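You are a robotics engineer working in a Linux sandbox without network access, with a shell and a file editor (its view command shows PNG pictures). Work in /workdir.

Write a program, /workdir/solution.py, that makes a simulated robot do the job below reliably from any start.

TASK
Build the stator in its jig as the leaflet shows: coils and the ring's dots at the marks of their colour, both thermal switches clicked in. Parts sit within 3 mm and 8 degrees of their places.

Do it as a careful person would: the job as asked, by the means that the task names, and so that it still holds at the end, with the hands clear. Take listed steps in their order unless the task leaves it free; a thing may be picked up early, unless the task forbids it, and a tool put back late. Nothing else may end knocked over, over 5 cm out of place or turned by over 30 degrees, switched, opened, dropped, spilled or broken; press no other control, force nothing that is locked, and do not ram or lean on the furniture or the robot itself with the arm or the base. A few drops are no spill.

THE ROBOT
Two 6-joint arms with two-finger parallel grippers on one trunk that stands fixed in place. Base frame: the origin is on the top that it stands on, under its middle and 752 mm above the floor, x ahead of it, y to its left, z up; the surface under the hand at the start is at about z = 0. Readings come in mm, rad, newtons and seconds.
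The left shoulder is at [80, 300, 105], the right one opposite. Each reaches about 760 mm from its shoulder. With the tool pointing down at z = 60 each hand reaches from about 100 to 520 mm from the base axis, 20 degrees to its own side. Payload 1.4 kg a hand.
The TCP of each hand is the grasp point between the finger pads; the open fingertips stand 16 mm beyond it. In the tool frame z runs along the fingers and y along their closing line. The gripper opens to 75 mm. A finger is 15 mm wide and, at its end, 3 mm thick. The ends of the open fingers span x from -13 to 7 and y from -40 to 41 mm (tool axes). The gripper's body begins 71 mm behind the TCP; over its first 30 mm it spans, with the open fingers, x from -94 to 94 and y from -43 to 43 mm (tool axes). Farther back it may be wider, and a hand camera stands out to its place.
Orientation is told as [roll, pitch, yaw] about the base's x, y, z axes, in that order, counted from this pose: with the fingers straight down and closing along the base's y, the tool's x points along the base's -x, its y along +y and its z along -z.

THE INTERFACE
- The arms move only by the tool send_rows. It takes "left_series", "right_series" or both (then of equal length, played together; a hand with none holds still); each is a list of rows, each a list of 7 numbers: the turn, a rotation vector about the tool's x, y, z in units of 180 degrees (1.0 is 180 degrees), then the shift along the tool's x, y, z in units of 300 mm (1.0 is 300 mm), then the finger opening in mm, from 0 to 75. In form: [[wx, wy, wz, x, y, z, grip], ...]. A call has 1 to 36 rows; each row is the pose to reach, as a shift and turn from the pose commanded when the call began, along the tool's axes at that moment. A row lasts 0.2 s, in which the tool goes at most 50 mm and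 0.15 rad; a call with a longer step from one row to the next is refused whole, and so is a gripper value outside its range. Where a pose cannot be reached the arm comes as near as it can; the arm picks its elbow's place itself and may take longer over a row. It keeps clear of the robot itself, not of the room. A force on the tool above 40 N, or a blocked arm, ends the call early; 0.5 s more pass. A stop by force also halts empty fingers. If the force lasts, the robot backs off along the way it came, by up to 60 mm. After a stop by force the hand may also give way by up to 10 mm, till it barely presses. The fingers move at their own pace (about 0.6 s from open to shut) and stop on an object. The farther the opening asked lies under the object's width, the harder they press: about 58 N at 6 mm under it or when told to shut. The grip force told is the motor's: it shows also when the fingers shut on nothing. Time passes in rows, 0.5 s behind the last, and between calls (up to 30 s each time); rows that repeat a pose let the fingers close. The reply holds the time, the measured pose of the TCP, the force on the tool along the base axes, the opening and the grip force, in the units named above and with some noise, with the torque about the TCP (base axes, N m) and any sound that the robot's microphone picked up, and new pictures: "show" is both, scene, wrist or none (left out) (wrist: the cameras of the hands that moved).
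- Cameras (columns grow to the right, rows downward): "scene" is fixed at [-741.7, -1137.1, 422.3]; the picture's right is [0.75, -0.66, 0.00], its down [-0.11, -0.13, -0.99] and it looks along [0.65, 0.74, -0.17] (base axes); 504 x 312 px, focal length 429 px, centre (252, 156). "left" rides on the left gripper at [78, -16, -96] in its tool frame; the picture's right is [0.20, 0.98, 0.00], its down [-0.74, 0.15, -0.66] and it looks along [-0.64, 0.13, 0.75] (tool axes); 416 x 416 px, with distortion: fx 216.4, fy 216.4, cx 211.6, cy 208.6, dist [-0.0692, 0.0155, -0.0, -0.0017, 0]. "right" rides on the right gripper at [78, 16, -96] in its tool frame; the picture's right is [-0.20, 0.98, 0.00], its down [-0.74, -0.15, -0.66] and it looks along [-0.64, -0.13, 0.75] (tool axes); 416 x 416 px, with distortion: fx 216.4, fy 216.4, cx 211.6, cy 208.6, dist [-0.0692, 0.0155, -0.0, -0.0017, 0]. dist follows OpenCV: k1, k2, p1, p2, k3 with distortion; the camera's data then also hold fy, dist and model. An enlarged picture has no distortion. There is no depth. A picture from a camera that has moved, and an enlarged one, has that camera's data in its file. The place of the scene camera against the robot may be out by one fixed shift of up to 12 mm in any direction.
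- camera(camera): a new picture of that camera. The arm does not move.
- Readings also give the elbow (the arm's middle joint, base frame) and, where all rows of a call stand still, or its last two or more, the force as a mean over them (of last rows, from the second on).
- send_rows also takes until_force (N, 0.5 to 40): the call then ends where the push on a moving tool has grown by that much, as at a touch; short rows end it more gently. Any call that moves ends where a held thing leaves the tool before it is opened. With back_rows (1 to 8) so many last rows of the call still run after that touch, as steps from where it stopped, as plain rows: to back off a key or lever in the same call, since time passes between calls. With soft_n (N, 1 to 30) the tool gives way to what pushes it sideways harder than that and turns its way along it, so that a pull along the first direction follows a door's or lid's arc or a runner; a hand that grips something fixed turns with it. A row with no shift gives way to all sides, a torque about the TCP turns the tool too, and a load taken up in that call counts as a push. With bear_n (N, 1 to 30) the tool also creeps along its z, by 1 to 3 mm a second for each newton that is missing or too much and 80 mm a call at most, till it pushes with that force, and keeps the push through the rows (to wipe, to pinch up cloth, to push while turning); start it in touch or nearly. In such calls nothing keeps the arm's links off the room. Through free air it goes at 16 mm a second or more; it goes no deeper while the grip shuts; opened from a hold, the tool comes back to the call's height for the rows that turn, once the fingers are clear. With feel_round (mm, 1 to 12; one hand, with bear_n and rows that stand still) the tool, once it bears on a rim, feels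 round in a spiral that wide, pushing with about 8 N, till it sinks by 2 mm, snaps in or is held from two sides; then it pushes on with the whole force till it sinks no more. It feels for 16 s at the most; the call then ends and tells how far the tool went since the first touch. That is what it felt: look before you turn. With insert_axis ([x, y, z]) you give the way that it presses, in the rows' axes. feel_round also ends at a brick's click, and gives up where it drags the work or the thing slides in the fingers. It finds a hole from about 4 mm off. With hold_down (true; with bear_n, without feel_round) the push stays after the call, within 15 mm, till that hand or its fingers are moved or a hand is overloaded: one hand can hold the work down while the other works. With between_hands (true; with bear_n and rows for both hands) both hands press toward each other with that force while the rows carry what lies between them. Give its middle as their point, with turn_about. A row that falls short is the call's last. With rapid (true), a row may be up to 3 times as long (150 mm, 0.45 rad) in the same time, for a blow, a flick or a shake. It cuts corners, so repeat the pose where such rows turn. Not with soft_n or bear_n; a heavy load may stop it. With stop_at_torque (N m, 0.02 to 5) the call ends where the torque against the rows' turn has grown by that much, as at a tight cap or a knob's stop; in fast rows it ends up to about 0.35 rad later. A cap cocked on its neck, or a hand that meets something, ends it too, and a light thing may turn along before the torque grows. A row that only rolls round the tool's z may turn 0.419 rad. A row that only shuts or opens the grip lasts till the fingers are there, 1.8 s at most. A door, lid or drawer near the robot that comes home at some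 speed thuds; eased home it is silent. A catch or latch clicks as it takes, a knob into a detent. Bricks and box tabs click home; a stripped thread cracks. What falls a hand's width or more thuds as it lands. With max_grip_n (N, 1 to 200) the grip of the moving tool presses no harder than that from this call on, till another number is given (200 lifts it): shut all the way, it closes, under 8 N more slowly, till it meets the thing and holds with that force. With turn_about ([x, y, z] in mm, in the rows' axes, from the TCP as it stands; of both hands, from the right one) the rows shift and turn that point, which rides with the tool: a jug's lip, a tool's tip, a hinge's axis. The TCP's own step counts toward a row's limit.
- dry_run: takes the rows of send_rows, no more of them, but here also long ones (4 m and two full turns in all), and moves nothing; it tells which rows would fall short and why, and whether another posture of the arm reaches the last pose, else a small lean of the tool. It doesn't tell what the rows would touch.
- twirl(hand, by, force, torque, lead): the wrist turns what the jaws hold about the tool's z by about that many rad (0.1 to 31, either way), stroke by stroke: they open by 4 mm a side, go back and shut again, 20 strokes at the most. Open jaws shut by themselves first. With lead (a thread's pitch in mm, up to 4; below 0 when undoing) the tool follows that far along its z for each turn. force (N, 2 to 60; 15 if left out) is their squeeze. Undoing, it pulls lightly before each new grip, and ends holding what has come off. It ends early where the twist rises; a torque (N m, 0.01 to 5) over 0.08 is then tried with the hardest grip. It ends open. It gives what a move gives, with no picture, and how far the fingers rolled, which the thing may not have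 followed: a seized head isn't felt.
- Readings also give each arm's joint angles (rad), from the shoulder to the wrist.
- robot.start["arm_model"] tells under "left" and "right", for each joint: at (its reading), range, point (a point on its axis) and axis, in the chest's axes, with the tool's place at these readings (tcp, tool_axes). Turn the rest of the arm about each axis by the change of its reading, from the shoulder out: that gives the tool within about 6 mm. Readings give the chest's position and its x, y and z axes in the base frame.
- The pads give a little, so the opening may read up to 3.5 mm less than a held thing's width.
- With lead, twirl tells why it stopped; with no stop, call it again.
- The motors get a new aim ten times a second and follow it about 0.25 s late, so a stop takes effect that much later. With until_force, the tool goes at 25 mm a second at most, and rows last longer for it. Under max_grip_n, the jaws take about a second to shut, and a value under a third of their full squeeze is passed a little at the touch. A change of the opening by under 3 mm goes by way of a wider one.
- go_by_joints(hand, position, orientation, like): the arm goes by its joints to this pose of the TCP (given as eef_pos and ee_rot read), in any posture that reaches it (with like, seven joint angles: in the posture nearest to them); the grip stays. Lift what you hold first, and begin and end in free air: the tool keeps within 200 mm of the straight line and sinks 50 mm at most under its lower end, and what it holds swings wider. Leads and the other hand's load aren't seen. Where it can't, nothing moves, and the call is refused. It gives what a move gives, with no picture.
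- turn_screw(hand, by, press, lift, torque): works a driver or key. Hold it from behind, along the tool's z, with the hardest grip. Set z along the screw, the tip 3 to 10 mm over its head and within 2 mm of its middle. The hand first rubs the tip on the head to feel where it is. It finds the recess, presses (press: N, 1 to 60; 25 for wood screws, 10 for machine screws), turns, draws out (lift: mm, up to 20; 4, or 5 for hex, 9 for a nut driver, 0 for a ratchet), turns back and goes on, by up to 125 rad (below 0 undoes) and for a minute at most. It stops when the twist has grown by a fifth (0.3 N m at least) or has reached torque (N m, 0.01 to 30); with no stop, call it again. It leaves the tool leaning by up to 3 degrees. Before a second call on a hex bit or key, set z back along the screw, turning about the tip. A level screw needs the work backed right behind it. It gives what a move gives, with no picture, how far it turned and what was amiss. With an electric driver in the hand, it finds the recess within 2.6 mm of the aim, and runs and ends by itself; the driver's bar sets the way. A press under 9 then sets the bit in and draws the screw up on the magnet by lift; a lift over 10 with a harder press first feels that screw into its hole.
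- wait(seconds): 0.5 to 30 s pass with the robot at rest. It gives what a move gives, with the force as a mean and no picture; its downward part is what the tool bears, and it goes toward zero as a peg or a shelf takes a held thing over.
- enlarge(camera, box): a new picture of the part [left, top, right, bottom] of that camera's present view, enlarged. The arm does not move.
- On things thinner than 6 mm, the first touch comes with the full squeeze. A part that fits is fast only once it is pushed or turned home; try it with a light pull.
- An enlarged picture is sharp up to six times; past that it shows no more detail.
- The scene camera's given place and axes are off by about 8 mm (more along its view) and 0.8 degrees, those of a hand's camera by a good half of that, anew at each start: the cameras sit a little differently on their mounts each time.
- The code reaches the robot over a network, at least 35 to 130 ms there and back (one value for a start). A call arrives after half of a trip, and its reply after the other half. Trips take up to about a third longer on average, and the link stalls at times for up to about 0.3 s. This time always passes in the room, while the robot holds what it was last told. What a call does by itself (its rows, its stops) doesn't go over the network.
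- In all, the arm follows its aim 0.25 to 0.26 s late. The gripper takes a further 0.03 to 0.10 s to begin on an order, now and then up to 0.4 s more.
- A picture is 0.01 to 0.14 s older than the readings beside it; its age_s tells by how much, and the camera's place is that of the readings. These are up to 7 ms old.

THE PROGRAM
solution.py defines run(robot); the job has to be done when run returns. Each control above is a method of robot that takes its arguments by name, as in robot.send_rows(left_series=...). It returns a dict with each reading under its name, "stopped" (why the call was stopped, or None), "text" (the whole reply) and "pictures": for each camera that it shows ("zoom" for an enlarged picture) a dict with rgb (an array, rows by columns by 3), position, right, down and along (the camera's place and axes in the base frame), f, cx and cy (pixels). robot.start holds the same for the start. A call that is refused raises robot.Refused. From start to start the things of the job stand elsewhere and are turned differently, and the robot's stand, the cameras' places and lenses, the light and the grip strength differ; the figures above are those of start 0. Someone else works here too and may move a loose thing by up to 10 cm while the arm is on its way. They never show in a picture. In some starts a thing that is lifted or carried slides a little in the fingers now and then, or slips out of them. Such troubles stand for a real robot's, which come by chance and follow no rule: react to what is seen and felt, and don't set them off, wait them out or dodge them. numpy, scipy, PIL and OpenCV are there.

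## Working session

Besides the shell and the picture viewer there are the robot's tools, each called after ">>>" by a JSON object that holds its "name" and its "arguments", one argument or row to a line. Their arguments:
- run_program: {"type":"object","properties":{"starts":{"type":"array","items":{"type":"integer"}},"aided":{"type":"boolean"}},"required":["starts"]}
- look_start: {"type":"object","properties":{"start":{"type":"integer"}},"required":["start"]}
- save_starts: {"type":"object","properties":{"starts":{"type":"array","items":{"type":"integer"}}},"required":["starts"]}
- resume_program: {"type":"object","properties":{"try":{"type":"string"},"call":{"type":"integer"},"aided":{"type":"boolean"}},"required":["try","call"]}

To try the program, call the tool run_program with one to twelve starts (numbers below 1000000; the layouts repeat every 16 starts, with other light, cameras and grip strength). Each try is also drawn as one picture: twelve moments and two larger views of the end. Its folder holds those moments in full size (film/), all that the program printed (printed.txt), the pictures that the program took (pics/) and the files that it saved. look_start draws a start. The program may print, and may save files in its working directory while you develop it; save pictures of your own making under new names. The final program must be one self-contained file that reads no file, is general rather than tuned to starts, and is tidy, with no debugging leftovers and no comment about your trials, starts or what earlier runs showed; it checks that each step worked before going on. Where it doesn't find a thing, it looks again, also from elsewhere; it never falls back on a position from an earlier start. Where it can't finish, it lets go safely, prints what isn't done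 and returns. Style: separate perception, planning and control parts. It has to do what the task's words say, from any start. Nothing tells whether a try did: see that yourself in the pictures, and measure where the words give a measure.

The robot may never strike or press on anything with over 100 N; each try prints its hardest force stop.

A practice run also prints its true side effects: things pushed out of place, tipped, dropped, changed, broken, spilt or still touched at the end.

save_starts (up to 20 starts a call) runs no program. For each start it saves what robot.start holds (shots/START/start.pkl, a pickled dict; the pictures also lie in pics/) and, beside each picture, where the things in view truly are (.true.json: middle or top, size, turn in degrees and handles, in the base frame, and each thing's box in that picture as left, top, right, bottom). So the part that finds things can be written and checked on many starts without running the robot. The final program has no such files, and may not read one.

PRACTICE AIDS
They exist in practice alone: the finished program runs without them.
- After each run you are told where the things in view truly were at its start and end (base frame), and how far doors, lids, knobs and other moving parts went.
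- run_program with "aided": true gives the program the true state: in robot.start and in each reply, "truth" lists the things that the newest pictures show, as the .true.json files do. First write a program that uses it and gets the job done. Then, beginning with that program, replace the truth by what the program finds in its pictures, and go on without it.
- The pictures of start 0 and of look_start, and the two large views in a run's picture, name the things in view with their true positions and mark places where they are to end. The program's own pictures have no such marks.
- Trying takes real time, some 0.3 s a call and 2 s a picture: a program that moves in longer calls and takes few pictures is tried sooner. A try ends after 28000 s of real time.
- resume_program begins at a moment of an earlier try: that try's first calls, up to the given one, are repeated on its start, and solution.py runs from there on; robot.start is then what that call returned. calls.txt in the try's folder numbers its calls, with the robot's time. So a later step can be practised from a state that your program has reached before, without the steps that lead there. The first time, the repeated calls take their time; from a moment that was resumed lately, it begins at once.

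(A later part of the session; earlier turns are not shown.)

```bash
cd /workdir && cat src/c_arm.py src/e_planning.py
```

```text
# ======================================================================================
# Arm model: nominal kinematics, and the true arm as calibrated against the jig
# ======================================================================================

SIDES = {'left': 1.0, 'right': -1.0}
JOINT_LOW = np.array([-2.583, -1.535, 0.035, -1.535, 0.035, -2.059])
JOINT_HIGH = np.array([3.019, 2.059, 3.054, 1.535, 3.106, 2.059])
JOINT_REFERENCE = np.array([0, 0, 1, 1, 1, 0]) * np.pi / 2


def shoulder(side):
    return np.array([60, 300 * SIDES[side], 105.0])


def chain(side, joints):
    """Nominal tool pose, and a point on each joint's axis and its direction."""
    sign, y = SIDES[side], 300 * SIDES[side]
    points = np.array([[60, y, 64], [80, y, 105], [80, y, 369], [325, y, 429], [325, y, 355], [325, y, 319.7]])
    axes = np.array([-sign * Z, Y, Y, Y, sign * X, sign * Z])
    motion = np.eye(4)
    for k, angle in enumerate(joints - JOINT_REFERENCE):
        step = turn(axes[k], angle, points[k])
        points[k], axes[k] = apply(motion, points[k]), motion[:3, :3] @ axes[k]
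        motion = motion @ step
    return motion @ frame(DOWN, (281, y, 188.75)), points, axes


def forward(side, joints):
    return chain(side, joints)[0]


def backward(side, tool):
    """Nominal joint angles for a tool pose, or None beyond the reach."""
    sign = SIDES[side]
    wrist = apply(tool, (-44, 0, -166.25)) - shoulder(side)
    bearing = np.arctan2(wrist[1], wrist[0])
    local = spin(Z, -bearing) @ tool[:3, :3]
    sway, pitch = np.arcsin(np.clip(local[1, 2], -1, 1)), np.arctan2(-local[0, 2], -local[2, 2])
    across = (spin(Y, pitch) @ spin(X, sway)).T @ local[:, 0]
    out, up = np.hypot(wrist[0], wrist[1]) - 20 + 74 * np.sin(pitch), wrist[2] + 74 * np.cos(pitch)
    upper, fore, span = 264.0, np.hypot(245, 60), np.hypot(out, up)
    if span > upper + fore - 4:
        return None
    bend = np.arccos(np.clip((span ** 2 - upper ** 2 - fore ** 2) / (2 * upper * fore), -1, 1))
    lift = np.arctan2(out, up) - np.arctan2(fore * np.sin(bend), upper + fore * np.cos(bend))
    elbow = bend + np.arctan2(60, 245)
    return np.array([(-sign * bearing - JOINT_LOW[0]) % (2 * np.pi) + JOINT_LOW[0], lift, elbow,
                     pitch + np.pi - lift - elbow, np.pi / 2 + sign * sway, sign * np.arctan2(-across[1], -across[0])])


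def room(joints):
    """Distance to the nearest joint limit."""
    return -1.0 if joints is None else min((joints - JOINT_LOW).min(), (JOINT_HIGH - joints).min())


def gravity_torques(side, joints):
    tool, points, axes = chain(side, joints)
    centres = np.array([(points[1] + points[2]) / 2, (points[2] + points[3]) / 2, points[3], apply(tool, (-40, 0, -110))])
    weights = 9.81e-3 * np.array([1.47, 0.98, 0.8, 0.9]) * (np.array([1, 2, 3, 5]) >= np.arange(6)[:, None])
    moments = weights @ centres - weights.sum(1)[:, None] * points
    return (np.cross(moments, -Z) * axes).sum(1)


class ArmModel:
    """Where the camera and the fingers truly are at given joint readings.

    Five groups of six errors: base pose, joint zeros, sag per N m, play, and camera mount.
    """
    EXPECTED = np.r_[0, 0, 0, 0, -0.9 * DEG, np.zeros(7), np.array([0, .045, .07, .33, .85, 0, -.175, -.03, -.012, -.02, -.06, -.05]) * DEG,
                     np.zeros(6)]
    SPREAD = np.r_[3, 3, 3, .015, .015, 1e-4, np.full(6, 0.04),
                   np.array([1e-3, .02, .03, .12, .2, .03, .025, .02, .01, .01, .02, .02]) * DEG, 1, 1, 1.5, .005, .005, .005]

    def __init__(self, side, nominal_mount):
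        self.side, self.nominal_mount = side, nominal_mount
        self.mount = nominal_mount  # the camera in the frame of the fingers
        self.errors = self.EXPECTED.copy()

    def _base(self):
        pivot = shift(*shoulder(self.side))
        return pivot @ from_twist(self.errors[:6]) @ inverse(pivot)

    def _loads(self, joints, lead):
        return np.array([np.ones(6), gravity_torques(self.side, joints), np.tanh(400 * lead) * np.ones(6)])

    def _bend(self, joints, lead):
        return (self.errors[6:24].reshape(3, 6) * self._loads(joints, lead)).sum(0)

    def camera(self, joints, lead=0.0):
        """lead: how far the joints' commands lie ahead of their readings."""
        flange = self._base() @ forward(self.side, joints + self._bend(joints, lead))
        return flange @ self.mount @ from_twist(self.errors[24:])

    def tool(self, joints, lead=0.0):
        return self.camera(joints, lead) @ inverse(self.mount)

    def joints(self, tool):
        """Joint readings that put the fingers at a true pose, or None beyond the reach."""
        flange = tool @ self.mount @ inverse(self.mount @ from_twist(self.errors[24:]))
        joints = backward(self.side, inverse(self._base()) @ flange)
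        return None if joints is None else joints - self._bend(joints, 0.0)

    def sensitivity(self, joints, lead, point):
        """How a point that rides with the camera shifts and turns with each error."""
        base = self._base()
        _, points, axes = chain(self.side, joints + self._bend(joints, lead))
        points, axes = apply(base, points), axes @ base[:3, :3].T
        by_joint = np.c_[np.cross(axes, point - points), axes].T
        return np.hstack([lever(base @ shift(*shoulder(self.side)), point),
                          *(by_joint * load for load in self._loads(joints, lead)),
                          lever(self.camera(joints, lead), point)])


def calibrate(models, sightings, jig):
    """Fits both arms' errors and the jig's place to sightings of the jig; returns its pose.

    A sighting is (side, joints, lead, jig pose in the camera's frame, information of that pose).
    """
    size = len(ArmModel.EXPECTED)
    columns = {side: slice(3 + k * size, 3 + (k + 1) * size) for k, side in enumerate(models)}
    prior = certainty(1e3, 1e3, 10, *np.tile(ArmModel.SPREAD, len(models)))
    for _ in range(4):
        normal = prior.copy()
        pull = prior @ np.r_[0, 0, 0, np.concatenate([model.EXPECTED - model.errors for model in models.values()])]
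        for side, joints, lead, in_camera, information in sightings:
            seen = models[side].camera(joints, lead) @ in_camera
            misfit = to_twist(inverse(jig) @ seen)
            slope = np.zeros((6, len(pull)))
            slope[[0, 1, 5], [0, 1, 2]] = -1
            slope[:, columns[side]] = lever(jig, jig[:3, 3]).T @ models[side].sensitivity(joints, lead, seen[:3, 3])
            weight = np.linalg.inv(np.linalg.inv(information) + np.diag(np.square([.25, .25, .2, .0012, .0012, .001])))
            weight /= np.sqrt(1 + misfit @ weight @ misfit / 20)
            normal += slope.T @ weight @ slope
            pull -= slope.T @ weight @ misfit
        step = np.linalg.solve(normal, pull)
        jig = jig @ shift(step[0], step[1]) @ turn(Z, step[2])
        for side, model in models.items():
            model.errors += step[columns[side]]
    return jig


# ======================================================================================
# Planning
# ======================================================================================

JOINT_MARGIN = 0.035
PAD = np.array([1.0, 0.0, FINGERTIP - 6])  # the point between the pads that a grip is built round


class Sort:
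    """How one sort of part is handled.

    weight, push: in N; push is what seats it.
    rim: how far above its seat it meets the rim of its hole.
    toe, slack, lean: the point that goes in first, how far aside it is set down, and the tilt (degrees) that lowers it.
    holds: (pad point, direction across the closing line in degrees, width, cost), in the part's frame.
    """

    def __init__(self, weight, push, rim, toe, slack, lean, holds):
        self.weight, self.push, self.rim = weight, push, rim
        self.toe, self.slack, self.lean = np.array(toe, float), np.array(slack, float), np.array(lean) * DEG
        self.grips = [Grip(shift(*point) @ turn(Z, across * DEG) @ turn(Y, -pitch * DEG) @ frame(DOWN) @ shift(*-PAD),
                           width, cost + abs(pitch) / 20 + (pitch / 30) ** 2)
                      for point, across, width, cost in holds for pitch in (0, 10, -10, 20, -20, 30, -30, 40, -40, 50, 60)]

    def entry(self, mirror=(1, 1)):
        """The toe, and the pose from the seat in which the part is set on the rim."""
        toe = self.toe * (*mirror, 1)
        tilt = turn(X, -self.lean[1] * mirror[1], toe) @ turn(Y, self.lean[0] * mirror[0], toe)
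        return toe, shift(*self.slack * mirror, self.rim) @ tilt


class Grip:
    def __init__(self, tool, width, cost):
        self.tool, self.width, self.cost = tool, width, cost


SORTS = {
    'yoke': Sort(6.5, 4, 11, (0, 0, 0), (0, 0), (0, 0),
                 [(turned(np.array([45.5, 8 * side, 20]), 60 * k), 60 * k - 90 * side, 11, 0) for k in range(6) for side in (1, -1)]),
    'coil': Sort(1.0, 5, 28, (17.4, 6.2, 9.4), (-1.7, -0.8), (0, 2),
                 [((0, 0, 56), across, 12, 0) for across in (0, 180)] + [((0, 0, 56), across, 18, 1) for across in (90, 270)]),
    'wedge': Sort(0.1, 5, 58, (0, 0, 0), (0, 0), (0, 0), [((x, 0, 55.5), across, 4.9, 0) for x in (-8.5, 8.5) for across in (0, 180)]),
    'ring': Sort(0.6, 5, 6, (0, 0, 0), (0, 0), (0, 0),
                 [((0, y, 23.5), across, width, 0) for y in (-28, 28) for across, width in ((0, 14.8), (180, 14.8), (90, 22.8), (270, 22.8))]),
    'switch': Sort(0.1, 20, 8, (7.9, 3.95, 0), (-2, -1.8), (5, 7), [((0, 0, 19), across, 7.9, 0) for across in (0, 180)])}


class Part:
    """A loose thing, or one that is seated in the jig."""

    def __init__(self, kind, body, pose):
        self.kind, self.body, self.pose, self.seated = kind, body, pose, False

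    @property
    def sort(self):
        return SORTS['coil' if self.kind in COLOURS else self.kind]

    @property
    def centre(self):
        return apply(self.pose, self.body.centre)


class Load:
    """A part in the fingers; slip is how it has moved from the planned grip, as a twist about the pads."""

    def __init__(self, part, grip, slip):
        self.part, self.grip, self.slip = part, grip, slip

    @property
    def pose(self):
        return shift(*PAD) @ from_twist(self.slip) @ shift(*-PAD) @ inverse(self.grip.tool)


class Bench:
    """What is known to stand on the bench."""

    def __init__(self):
        self.jig = self.marks = self.rack = self.leaflet = None
        self.parts = []

    def fixed(self):
        jig = None if self.jig is None else (jig_body(self.marks), self.jig)
        return [entry for entry in (jig, self.rack) if entry]

    def low_things(self, without=None):
        return self.fixed() + [(part.body, part.pose) for part in self.parts if part is not without]

    def tall_things(self):
        return [(MAST, np.eye(4))] + [self.leaflet] * bool(self.leaflet)

    def obstacles(self, without=None):
        return self.low_things(without) + self.tall_things()

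    def ceiling(self, without=None):
        """The height above which hand and load pass over all but the tall things."""
        return max([66.0] + [highest([entry]) for entry in self.low_things(without)]) + 12

    def loose(self, kind):
        return [part for part in self.parts if part.kind == kind and not part.seated]

    def seated(self, kind):
        return next((part for part in self.parts if part.kind == kind and part.seated), None)

    def guide(self, kind):
        """The seated part that gives a kind of part its place."""
        return None if kind == 'yoke' else self.seated('ring' if kind == 'switch' else 'yoke')

    def seats(self, kind):
        """The free places of a kind of part, with the turns in which it fits."""
        if kind == 'yoke':
            return [self.jig @ shift(z=9) @ turn(Z, 60 * k * DEG) for k in range(6)]
        yoke = self.seated('yoke').pose
        yoke = yoke @ shift(z=-9) @ turn(Z, -round(heading(inverse(self.jig) @ yoke) / (60 * DEG)) * 60 * DEG)
        slots = [yoke @ turn(Z, 60 * k * DEG) for k in range(6)]
        halves = np.eye(4), turn(Z, np.pi)
        if kind in COLOURS:
            seats = [slot @ shift(28) for slot, colour in zip(slots, self.marks) if colour == kind]
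        elif kind == 'wedge':
            seats = [slot @ turn(Z, 30 * DEG) @ shift(31.5) @ half for slot in slots for half in halves]
        elif kind == 'ring':
            seats = [yoke @ shift(z=52) @ half for half in halves]
        else:
            seats = [self.seated('ring').pose @ end @ shift(0, 28, 16) @ half for end in halves for half in halves]
        taken = [part.pose[:3, 3] for part in self.parts if part.seated and part.kind == kind]
        return [seat for seat in seats if all(apart(seat[:3, 3], place) > 10 for place in taken)]


def reach(model, tool, lean=0.0, about=np.zeros(3), margin=JOINT_MARGIN):
    """Joints for a tool pose, leaning outward about a point of the tool if need be; None if there are none."""
    across = np.cross(unit((tool[:3, 3] - shoulder(model.side)) * (1, 1, 0)), Z)
    for angle in np.arange(0, lean + 1e-6, 2 * DEG):
        joints = model.joints(turn(across, angle, apply(tool, about)) @ tool)
        if room(joints) > margin:
            return joints
    return None


def looking_at(model, point, distance, bearing, slope, roll=0.0):
    """The tool pose whose camera sees a point in the clear upper part of its picture."""
    rotation = spin(Z, bearing) @ spin(Y, -slope) @ spin(Z, roll) @ DOWN
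    camera = frame(rotation) @ model.mount
    return frame(rotation, point - apply(camera, distance * unit(np.array([0, -0.36, 1]))))


def bearing_to(side, point):
    return np.arctan2(*(point - shoulder(side))[1::-1])


def is_roomy(model, bench, joints, margin=8.0):
    """Whether the open hand stands above the low things and clear of the tall ones."""
    if room(joints) < JOINT_MARGIN:
        return False
    hand = hand_bulk(model.tool(joints), 75)
    return lowest(hand) > bench.ceiling() + margin - 12 and gap(hand, bench.tall_things(), margin + 10) >= margin + 10


def overlook(model, bearing, radius, roll=0.0):
    """Joints from which the camera looks over the bench."""
    position = shoulder(model.side) * (1, 1, 0) + spin(Z, bearing) @ (radius, 0, 150)
    return reach(model, frame(spin(Z, bearing + roll) @ DOWN, position), 30 * DEG)


def calibration_poses(model, bench, count):
    """Joints with the jig in view that tell the most about the arm's errors, in a short round."""
    random, centre, options = np.random.default_rng(0), bench.jig[:3, 3], []
    for _ in range(1500):
        tool = looking_at(model, centre, random.uniform(200, 380), bearing_to(model.side, centre) + random.uniform(-1.5, 1.5),
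                          random.uniform(-0.2, 0.6), random.uniform(-1.6, 1.6))
        joints = model.joints(shift(*random.uniform(-20, 20, 2)) @ tool)
        if len(options) < 120 and room(joints) > 0.08 and is_roomy(model, bench, joints, 35):
            eye = unit(model.camera(joints)[:3, 3] - centre)
            if eye[2] > 0.6:
                slope = model.sensitivity(joints, 0.0, centre) * model.SPREAD
                options.append((joints, slope / np.array([.3, .3, .3, .0015, .0015, .0015])[:, None]))
    information, chosen = np.eye(len(model.SPREAD)), []
    while options and len(chosen) < count:
        gains = [np.linalg.slogdet(information + slope.T @ slope)[1] for _, slope in options]
        joints, slope = options.pop(int(np.argmax(gains)))
        information += slope.T @ slope
        chosen.append(joints)
    return chosen[:1] + sorted(chosen[1:], key=lambda joints: joints[5])


def route(model, bench, start, goal, opening, load=None):
    """Joint waypoints from start to goal that pass over the low things and round the tall ones, or None."""
    def bulk(joints):
        tool = model.tool(joints)
        return hand_bulk(tool, opening) + ([(load.part.body, tool @ load.pose)] if load else [])

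    def raised(joints, extra=0.0):
        steps = [joints]
        for _ in range(12):
            missing = ceiling + extra - lowest(bulk(steps[-1]))
            if missing < 1:
                return steps
            tool = shift(z=min(missing + 1, 25)) @ model.tool(steps[-1])
            inward = unit((shoulder(model.side) - tool[:3, 3]) * (1, 1, 0))
            pivot = load.pose[:3, 3] if load else PAD
            options = (reach(model, shift(*pull * inward) @ tool, 20 * DEG, pivot) for pull in (0, 4, 10, 20))
            steps.append(next((joints for joints in options if joints is not None), steps[-1]))
        return steps

    def is_free(a, b):
        for joints in np.linspace(a, b, int(abs(b - a).max() / 0.06) + 3)[1:-1]:
            scene = bulk(joints)
            if lowest(scene) < ceiling - 6 or gap(scene, bench.tall_things(), 4) < 4:
                return False
        return True

    ceiling = bench.ceiling(load and load.part)
    for extra, radius in ((0, None), (25, None), (25, 200), (25, 130), (70, 130)):
        up, down = raised(start, extra), raised(goal, extra)[::-1]
        middle = []
        for joints in (up[-1], down[0]) if radius else ():
            tucked = overlook(model, -SIDES[model.side] * joints[0], radius)
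            middle += [] if tucked is None else raised(tucked, extra)[-1:]
        over = [up[-1]] + middle + [down[0]]
        if all(is_free(a, b) for a, b in zip(over, over[1:])):
            return up[1:] + middle + down
    return None


def posture_cost(model, tools):
    """Cost of standing in each of some tool poses, by how near the joint limits are; None if one is out of reach."""
    least = min(room(model.joints(tool)) for tool in tools)
    return None if least < JOINT_MARGIN else 0.1 / least


def clearance_cost(bench, part, tool, opening):
    """Cost of the open hand's nearness to other things; None if it would touch."""
    hand = hand_bulk(tool, opening)
    least = min(gap(hand, bench.low_things(part), 6), gap(hand, bench.tall_things(), 16) - 10, lowest(hand))
    return None if least < 0.5 else 3 / least - 0.5


class Move:
    """One way to carry a part to a pose."""

    def __init__(self, cost, side, part, grip, goal):
        self.cost, self.side, self.part, self.grip, self.goal = cost, side, part, grip, goal


def cheapest_move(models, bench, parts, seats):
    """The best way to put one of some parts straight into one of some seats, or None."""
    sort, options = parts[0].sort, []
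    for (side, model), grip in itertools.product(models.items(), sort.grips):
        picks = [(posture_cost(model, [shift(z=z) @ part.pose @ grip.tool for z in (0, 30)]), part) for part in parts]
        picks = [entry for entry in picks if entry[0] is not None]
        for seat in seats if picks else ():
            cost = posture_cost(model, [seat @ offset @ grip.tool for offset in (np.eye(4), shift(z=min(sort.rim + 5, 40)))])
            if cost is not None:
                options += [Move(grip.cost + cost + more, side, part, grip, seat) for more, part in picks]
    best = None
    for move in sorted(options, key=lambda move: move.cost):
        if best and best.cost < move.cost:
            break
        for pose, spare in ((move.goal, 4), (move.part.pose, 12)):
            cost = clearance_cost(bench, move.part, pose @ move.grip.tool, move.grip.width + spare)
            move.cost += np.inf if cost is None else cost
        if move.cost < (best.cost if best else np.inf):
            best = move
    return best
```

```bash
cd /workdir && cat src/f_control.py src/g_job.py
```

```text
# ======================================================================================
# Control
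# ======================================================================================

FRICTION = np.array([0.3, 0.5, 0.45, 0.4, 0.4, 0.35]) * DEG  # how far a moving joint trails its command
STIFFNESS = np.array([80, 80, 80, 10, 10, 10])  # N m per rad
SHAKE = np.array([0.4, 0.65, -0.65, 0.45, 0.5, -0.48]) * DEG


class Failure(Exception):
    """A step did not work."""


class Arm:
    """One arm, led by joint angles. Rows count from the last command, so that command is kept track of."""

    def __init__(self, robot, side):
        self.robot, self.side, self.reply = robot, side, robot.start
        self.opening, self.balance = 75.0, np.ones(3)
        self.load = None
        self.trim, self.arrivals = np.array([0, 0, -0.2, 0, 0, 0]) * DEG, 3  # what the joints fall short by, on average
        self.lens = robot.start['pictures'][side]
        self.model = ArmModel(side, inverse(self._tool_reading()) @ camera_reading(self.lens))
        self.command = self.joints
        self.anchor()

    def _tool_reading(self):
        rotation = Rotation.from_euler('xyz', self.reply[self.side + '_ee_rot']).as_matrix()
        return frame(rotation @ DOWN, self.reply[self.side + '_eef_pos'])

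    def _joints_at(self, tool):
        joints = backward(self.side, tool)
        return np.delete(self.reply[self.side + '_joint angles'], 2) if joints is None else joints

    @property
    def joints(self):
        return self._joints_at(self._tool_reading())

    @property
    def tool(self):
        return self.model.tool(self.joints, self.command - self.holding(self.joints))

    @property
    def width(self):
        return self.reply[self.side + '_width']

    def pushing(self, joints, point, force):
        """How far the commands must lead the joints for a force (N, base axes) at a point of the tool."""
        tool, points, axes = chain(self.side, joints)
        return np.cross(axes, apply(tool, point) - points) @ force / 1000 / STIFFNESS

    def holding(self, joints, share=1.0):
        """The command that holds the arm, and a share of its load's weight, at some joint angles."""
        if not self.load:
            return joints + self.trim
        part = self.load.part
        return joints + self.trim + self.pushing(joints, apply(self.load.pose, part.body.centre), share * part.sort.weight * Z)

    def anchor(self):
        """Commands the pose that the arm stands in, so that the command is known again."""
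        self.command = np.clip(self.holding(self.joints), JOINT_LOW + 0.01, JOINT_HIGH - 0.01)
        tool = forward(self.side, self.command)
        self.reply = self.robot.go_by_joints(
            hand=self.side, position=tool[:3, 3].tolist(), like=np.insert(self.command, 2, 0).tolist(),
            orientation=Rotation.from_matrix(tool[:3, :3] @ DOWN).as_euler('xyz').tolist())

    def play(self, commands, opening=None, **options):
        """Sends one row for each joint command; steps that are too long for a row are split."""
        self.opening = self.opening if opening is None else float(np.clip(opening, 0, 75))
        path, last = [], self.command
        for goal in np.clip(commands, JOINT_LOW + 0.004, JOINT_HIGH - 0.004):
            for count in itertools.count(1):
                steps = np.linspace(last, goal, count + 1)
                tools = [forward(self.side, joints) for joints in steps]
                if all(np.linalg.norm(a[:3, 3] - b[:3, 3]) < 42 and angle_between(a, b) < 0.135 for a, b in zip(tools, tools[1:])):
                    break
            path += zip(steps[1:], tools[1:])
            last = goal
        for first in range(0, len(path), 36):
            origin = inverse(forward(self.side, self.command))
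            twists = [to_twist(origin @ tool) for _, tool in path[first:first + 36]]
            rows = [[*(twist[3:] / np.pi).tolist(), *(twist[:3] / 300).tolist(), self.opening] for twist in twists]
            self.reply = self.robot.send_rows(**{self.side + '_series': rows}, **options)
            self.command = path[first + len(rows) - 1][0]
            if self.reply['stopped']:
                self.command = self.joints
                raise Failure(self.reply['stopped'])

    def shaken(self, joints, strength=2.0, count=10):
        """Commands that swing round a goal and die away: friction then holds the joints close to it."""
        sizes = np.linspace(strength, 0.45, count) * (-1) ** np.arange(count)
        return [self.holding(joints) + SHAKE * size for size in np.repeat(sizes, 2)] + [self.holding(joints)]

    def go(self, waypoints, opening=None, shake=0.0):
        """Passes through joint waypoints and ends near the last one, the nearer the more it shakes there."""
        steps = np.diff([self.joints] + list(waypoints), axis=0)
        commands = [self.holding(joints) + FRICTION * np.tanh(step / (0.2 * DEG)) for joints, step in zip(waypoints, steps)]
        self.play(commands + (self.shaken(waypoints[-1], shake) if shake else commands[-1:]), opening)
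        if shake and not (self.load and self.load.part.sort.weight > 2):
            self.arrivals += 1
            self.trim += np.clip(waypoints[-1] - self.joints, -0.5 * DEG, 0.5 * DEG) / min(self.arrivals, 10)
        if shake >= 1.5: ARRIVALS.append((self.side, waypoints[-1], self.joints, shake, bool(self.load)))  #dbg

    def joints_for(self, tool, about=PAD):
        """Joints for a tool pose; near the wrist's limit the tool leans about one of its points."""
        joints = reach(self.model, tool, 20 * DEG, about, 0.015)
        joints = self.model.joints(tool) if joints is None else joints
        if room(joints) < -0.06:
            raise Failure('out of reach')
        return joints

    def slide(self, start, goal, pace, about=PAD):
        """Moves the tool along a line, by so many mm a swing, with a dither that takes the friction out."""
        count = int(np.ceil(np.linalg.norm(goal[:3, 3] - start[:3, 3]) / pace / 2)) * 2 + 2
        twist, commands = to_twist(inverse(start) @ goal), []
        for k in range(1, count + 1):
            joints = self.joints_for(start @ from_twist(twist * k / count), about)
            commands += [self.holding(joints) + SHAKE * 1.1 * (-1) ** (k + 1)] * 2
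        self.play(commands + self.shaken(joints, 1.2, 6))

    def bear(self, joints, point, forces, dither=0.0):
        """Stays sprung to some joint angles and adds a force at a point of the tool, one for each row."""
        self.play([self.holding(joints) + self.pushing(joints, point, force) + SHAKE * dither * (-1) ** (k // 2) * (k < len(forces) - 1)
                   for k, force in enumerate(forces)])

    def set_fingers(self, opening):
        self.play([self.command] * 5, opening)

    def look(self, point=None, size=None):
        """A picture of the whole view, or an enlarged one of a patch of that size (mm) round a point."""
        if point is None:
            return self._picture(self.robot.camera(camera=self.side)['pictures'][self.side])
        lens = Picture(self.lens, self.tool @ self.model.mount, 1)
        half = np.clip(size / 2 * lens.scale(point), 35, lens.size.min() / 2)
        middle = np.clip(lens.project(point), half, lens.size - half)
        box_ = [int(edge) for edge in np.r_[middle - half, middle + half]]
        return self._picture(self.robot.enlarge(camera=self.side, box=box_)['pictures']['zoom'])

    def _picture(self, data):
        joints = self._joints_at(camera_reading(data) @ inverse(self.model.nominal_mount))
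        lead = self.command - self.holding(joints)
        picture = Picture(data, self.model.camera(joints, lead), self.balance)
        picture.data, picture.joints, picture.lead = data, joints, lead
        picture.tool = picture.pose @ inverse(self.model.mount)
        picture.hand = hand_scene(picture.tool, self.width)
        return picture


# ======================================================================================
# The job
# ======================================================================================

WANTED = {'yoke': 1, 'red': 2, 'yellow': 2, 'blue': 2, 'wedge': 6, 'ring': 1, 'switch': 2}
SYMMETRY = {'yoke': 6, 'wedge': 2, 'ring': 2, 'switch': 2}
SLIPS = twist_grid(np.arange(-7, 7.1), 0, np.arange(-5, 10.1), 0, np.arange(-15, 15.1, 1.5) * DEG, 0)


def standing_poses(kind):
    period = 360 / SYMMETRY.get(kind, 1)
    return [turn(Z, angle * DEG) for angle in np.arange(0, period, 7.5 if kind == 'yoke' else 12)]


class Cell:
    """The robot at its bench."""

    def __init__(self, robot):
        self.arms = {side: Arm(robot, side) for side in SIDES}
        self.bench = Bench()
        self.dismissed = []

    def body_of(self, kind):
        return {'yoke': YOKE, 'wedge': WEDGE, 'switch': SWITCH, 'ring': ring_body(self.bench.marks), **COILS}[kind]

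    def travel(self, arm, goal, opening=None, shake=0.0):
        waypoints = route(arm.model, self.bench, arm.joints, goal, max(opening or 0, arm.width), arm.load)
        if waypoints is None:
            raise Failure('no free way')
        arm.go(waypoints, opening, shake)

    def park(self, arm):
        self.travel(arm, overlook(arm.model, SIDES[arm.side] * -5 * DEG, 170))

    def set_up(self):
        """Finds the jig and the leaflet, and calibrates both arms."""
        sweeps = []
        for arm in self.arms.values():
            shots = []
            for bearing, opening in ((20, 75), (-15, 40), (-50, 75), (-32, 20), (-5, 60)):
                arm.go([overlook(arm.model, SIDES[arm.side] * bearing * DEG, 170)], opening)
                shots.append((arm.look(), arm.width))
            arm.balance = white_balance([picture.data for picture, _ in shots])
            for picture, _ in shots:
                picture.rgb *= arm.balance
            mount, share = fit_mount(shots, arm.model.mount)
            print(arm.side, 'mount', share, to_twist(mount @ inverse(arm.model.mount)))
            arm.model.mount = mount
            sweeps += [(arm, picture, width) for picture, width in shots]

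        def reposed():
            for arm, picture, width in sweeps:
                picture.pose = arm.model.camera(picture.joints, picture.lead)
                picture.eye = picture.pose[:3, 3]
                picture.hand = hand_scene(picture.pose @ inverse(arm.model.mount), width)
            return [picture for _, picture, _ in sweeps]

        bench, sightings = self.bench, []
        found = [find_jig(picture) for picture in reposed()]
        print([f and (round(f[0], 2), f[1][:3, 3], heading(f[1]) / DEG, f[2][:3]) for f in found])
        _, pose, bench.marks, _ = max(filter(None, found), key=lambda entry: entry[0])
        bench.jig = shift(pose[0, 3], pose[1, 3], PLATE_TOP) @ turn(Z, heading(pose))
        bench.leaflet = find_leaflet(reposed())
        models = {side: arm.model for side, arm in self.arms.items()}

        def sight(arm, picture):
            found = find_jig(picture, (bench.jig, bench.marks))
            if found:
                sightings.append((arm.side, picture.joints, picture.lead, inverse(picture.pose) @ found[1], found[3]))
            print(found and (round(found[0], 2), to_twist(inverse(bench.jig) @ found[1]) * (1, 1, 1, 57, 57, 57)))
            if found:
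                bench.jig = calibrate(models, sightings, bench.jig)

        for arm, picture, _ in sweeps:
            reposed()
            sight(arm, picture)
        for arm in self.arms.values():
            for joints in calibration_poses(arm.model, bench, 10):
                self.travel(arm, joints, 75)
                sight(arm, arm.look(bench.jig[:3, 3], 230))
            self.park(arm)
        bench.leaflet = find_leaflet(reposed())

    def take_stock(self, arm):
        """Identifies what shows in the arm's view and is not known yet."""
        bench, picture = self.bench, arm.look()
        hints = [(kind, point, None) for kind, point in colour_patches(picture)] + list(dark_outlines(picture, picture.hand))
        for kind, point, angle in hints:
            known = cast(bench.obstacles() + picture.hand, picture.eye, unit(point - picture.eye)[None])[3][0] >= 0
            if known or any(apart(point, part.centre) < 25 for part in bench.parts):
                continue
            if kind == 'rack':
                if bench.rack is None:
                    bodies = [(RACK, np.eye(4))] + [(WEDGE, slot) for slot in RACK_SLOTS]
                    close = arm.look(point, 300)
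                    poses = [turn(Z, angle + k * 2.5 * DEG) for k in range(-3, 4)]
                    pose, sureness = locate(close, bodies, poses, point, 25, close.hand + bench.low_things())
                    print(kind, point, pose[:3, 3], heading(pose) / DEG, round(sureness, 2))
                    if sureness > 0.5:
                        bench.rack = RACK, pose
                        bench.parts += [Part('wedge', WEDGE, pose @ slot) for slot in RACK_SLOTS]
            elif sum(part.kind == kind for part in bench.parts) < WANTED[kind]:
                body = self.body_of(kind)
                close = arm.look(point, 2 * body.radius + 50)
                pose, sureness = locate(close, [(body, np.eye(4))], standing_poses(kind), point, 25, close.hand + bench.low_things())
                print(kind, point, pose[:3, 3], round(heading(pose) / DEG), round(sureness, 2))
                if sureness > 0.47:
                    bench.parts.append(Part(kind, body, pose))

    def missing(self):
        return [kind for kind, count in WANTED.items() if sum(part.kind == kind for part in self.bench.parts) < count]

    def survey(self):
        rounds = [[(-5, 170), (35, 170), (35, 330), (0, 330), (-35, 330), (-45, 170), (-80, 170)],
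                  [(75, 170), (120, 150), (-120, 130), (-160, 130), (-65, 300), (-20, 430), (15, 430)]]
        for stations in rounds:
            for arm in self.arms.values():
                for bearing, radius in stations:
                    joints = overlook(arm.model, SIDES[arm.side] * bearing * DEG, radius)
                    if self.missing() and is_roomy(arm.model, self.bench, joints):
                        self.travel(arm, joints, 75)
                        self.take_stock(arm)
                self.park(arm)

    def inspect(self, arm, part):
        """Corrects the pose of a part that stands in the arm's view; returns the share of its edges met."""
        picture = arm.look(part.centre, 2 * part.body.radius + 30)
        pose, share = settle(picture, [(part.body, np.eye(4))], part.pose, picture.hand + self.bench.low_things(part), (5, 3, 2, 1.2, 0.8, 0.6))
        print(' inspect', round(share, 2), tw(inverse(part.pose) @ pose))
        part.pose = pose
        return share

    def check_hold(self, arm):
        """Measures how the part lies in the fingers; returns the share of its edges met."""
        load = arm.load
        load.slip = load.slip * (1, 0, 1, 0, 1, 0)
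        picture = arm.look(apply(arm.tool @ load.pose, load.part.body.centre), 2 * load.part.body.radius + 25)
        view = (picture, picture.tool @ shift(*PAD), [(load.part.body, shift(*-PAD) @ load.pose)],
                picture.hand + self.bench.low_things(load.part))
        motion, share = search_edges(view, SLIPS, certainty(1.5, 0.4, 1, .008, .03, .008))
        load.slip = to_twist(motion @ from_twist(load.slip))
        print(' hold', round(share, 2), tw(from_twist(load.slip)), 'width', arm.width)  #dbg
        return share

    def pick(self, arm, part, grip):
        opening = grip.width + 12
        above = max(8, highest([(part.body, part.pose)]) + 10 - lowest(hand_bulk(part.pose @ grip.tool, opening)))
        self.travel(arm, arm.joints_for(shift(z=above + 10) @ part.pose @ grip.tool), opening)
        self.inspect(arm, part)
        arm.go([arm.joints_for(shift(z=above) @ part.pose @ grip.tool)], shake=2)
        self.inspect(arm, part)
        arm.slide(shift(z=above) @ part.pose @ grip.tool, part.pose @ grip.tool, 5)
        self.inspect(arm, part)
        slip = to_twist(inverse(arm.tool @ shift(*PAD)) @ part.pose @ grip.tool @ shift(*PAD))
        print(' at grip', tw(from_twist(slip)))  #dbg
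        arm.set_fingers(0)
        if abs(arm.width - grip.width) > 3.5:
            raise Failure('no grip')
        start, arm.load = arm.tool, Load(part, grip, slip)
        arm.go([arm.joints_for(shift(z=z) @ start) for z in (0, 0, 5, 10, 15, 20, 30)])
        self.check_hold(arm)

    def register(self, arm, guide=None):
        """Looks at the jig and corrects the pose of a part that is seated in it.

        Returns the motion from the world as known to the world as this view has it, and the tool's pose.
        """
        bench, picture = self.bench, arm.look(self.bench.jig[:3, 3], 200)
        held = arm.load and arm.load.part
        others = picture.hand + ([(held.body, picture.tool @ arm.load.pose)] if held else [])
        seated = [part for part in bench.parts if part.seated and part is not held]
        view = picture, bench.jig, [(jig_body(bench.marks), np.eye(4))], others + [(part.body, part.pose) for part in seated]
        motion, _, share = fit_edges([view], certainty(2, 2, 1, .003, .003, .01), (3, 1.5, 0.8, 0.6))
        world = bench.jig @ motion @ inverse(bench.jig)
        print('   world', round(share, 2), tw(motion))  #dbg
        if guide:
            others += [(body, world @ pose) for body, pose in bench.fixed() + [(part.body, part.pose) for part in seated if part is not guide]]
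            view = picture, world @ guide.pose, [(guide.body, np.eye(4))], others
            motion, _, share = fit_edges([view], certainty(1, 1, .2, 1e-4, 1e-4, .02), (1.5, 0.8, 0.6))
            print('   guide', round(share, 2), tw(motion))  #dbg
            guide.pose = guide.pose @ shift(motion[0, 3], motion[1, 3]) @ turn(Z, heading(motion))
        return world, picture.tool


class Insertion:
    """Threads the part that an arm holds into a seat."""

    def __init__(self, cell, arm, seat):
        self.cell, self.arm, self.sort = cell, arm, arm.load.part.sort
        self.guide = cell.bench.guide(arm.load.part.kind)
        self.from_guide = inverse(self.guide.pose) @ seat if self.guide else seat
        self.seat, self.toe = seat, np.zeros(3)
        self.aim, self.sightings = np.zeros(3), (1.2 / (0.3 + 0.25 * self.sort.weight)) ** 2

    def tool_at(self, pose):
        return self.seat @ shift(*self.aim) @ pose @ inverse(self.arm.load.pose)

    def joints_at(self, pose):
        return self.arm.joints_for(self.tool_at(pose), apply(self.arm.load.pose, self.toe))

    def slide(self, start, goal, pace):
        self.arm.slide(self.tool_at(start), self.tool_at(goal), pace, apply(self.arm.load.pose, self.toe))

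    def offset(self, look=False):
        """Where the toe is, from its place in the seat."""
        tool = self.arm.tool
        if look:
            world, tool = self.cell.register(self.arm, self.guide)
            self.seat = world @ (self.guide.pose @ self.from_guide if self.guide else self.from_guide)
        pose = inverse(self.seat) @ tool @ self.arm.load.pose
        print('  offset', look, apply(pose, self.toe) - self.toe, tw(pose)[3:], self.arm.reply[self.arm.side + '_contact_force'], SOUND(self.arm))  #dbg
        return apply(pose, self.toe) - self.toe

    def bear(self, joints, forces, dither=0.0):
        self.arm.bear(joints, apply(self.arm.load.pose, self.toe), np.array(forces) @ self.seat[:3, :3].T, dither)

    def is_lined_up(self, pose):
        """Looks how far the toe hangs from a pose, and learns from that unless it rests on something."""
        error = self.offset(look=True) - apply(pose, self.toe) + self.toe
        if error[2] < 3:
            self.sightings += 1
            self.aim -= np.clip(error, -5, 5) / self.sightings
        return error[2] >= 3 or np.hypot(*error[:2]) < 1.8

    def shove(self):
        """Slides the part over the rim that it rests on toward its hole, till it sinks or has passed it."""
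        start, joints = self.offset(look=True), self.arm.joints
        way = unit(-start * (1, 1, 0))
        for force in np.arange(1.0, 4.7, 0.4):
            self.bear(joints, [(force - less) * way - 5 * Z for less in (0.3, 0.2, 0.1, 0, 0)], 0.7)
            now = self.offset()
            if now[2] < start[2] - 1.8 or now @ way > 1.2 + 0.6 * force:
                break

    def enter(self, pose, entry):
        """From a pose above the seat, sets the part on the rim and gets its toe into the hole."""
        above = shift(z=3.5) @ entry
        self.slide(pose, above, 6)
        for _ in range(2):
            if self.is_lined_up(above):
                break
            self.arm.go([self.joints_at(above)], shake=1.6)
        self.bear(self.joints_at(entry), [-force * Z for force in (0, 1, 2, 3, 4, 4)])
        if self.offset()[2] > self.sort.rim - 2:
            self.shove()

    def descend(self):
        """Slides the part down its hole and presses it home; tells whether it got there."""
        lift, jams = self.offset()[2], 0
        while jams < 2:
            goal = max(0.0, lift - 14)
            self.slide(shift(z=lift), shift(z=goal), 4)
            if goal == 0:
                self.bear(self.joints_at(np.eye(4)), [-self.sort.push * share * Z for share in (.3, .6, 1, 1, 1, 1, 1, 1, 1)], 0.8)
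            lift = self.offset()[2]
            if lift < 2.5 and goal == 0:
                return True
            if lift > goal + 3.5 or goal == 0:
                jams += 1
                if jams < 2:
                    self.shove()
                    lift = self.offset()[2]
        return False

    def run(self):
        cell, arm, part = self.cell, self.arm, self.arm.load.part
        pose = shift(z=max(cell.bench.ceiling(part) - self.seat[2, 3] - 6, self.sort.rim + 6))
        cell.travel(arm, self.joints_at(pose), shake=1.6)
        for mirror in ((1, 1), (1, -1)) * 3:
            self.toe, entry = self.sort.entry(mirror)
            self.is_lined_up(pose)
            cell.check_hold(arm)
            CHECKPOINT(cell, 'above ' + part.kind)  #dbg
            self.enter(pose, entry)
            if self.descend():
                return self.release()
            self.slide(shift(z=self.offset()[2]), pose, 8)
        raise Failure('it does not go in')

    def release(self):
        cell, arm, load = self.cell, self.arm, self.arm.load
        load.part.pose = self.guide.pose @ self.from_guide if self.guide else self.from_guide
        load.part.seated, arm.load = True, None
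        arm.play([arm.joints] * 2)
        arm.set_fingers(load.grip.width + 5)
        start = arm.tool
        arm.go([arm.joints_for(shift(z=z) @ start) for z in (3, 8, 14, 22, 30)])
        world, _ = cell.register(arm)
        part = load.part
        picture = arm.look(part.centre, 2 * part.body.radius + 20)
        others = picture.hand + [(body, world @ pose) for body, pose in cell.bench.low_things(part)]
        motion, _, share = fit_edges([(picture, world @ part.pose, [(part.body, np.eye(4))], others)],
                                     certainty(1, 1, 2, .01, .01, .03), (3, 1.5, 0.8, 0.6))
        print(' seated', round(share, 2), tw(motion))  #dbg
```

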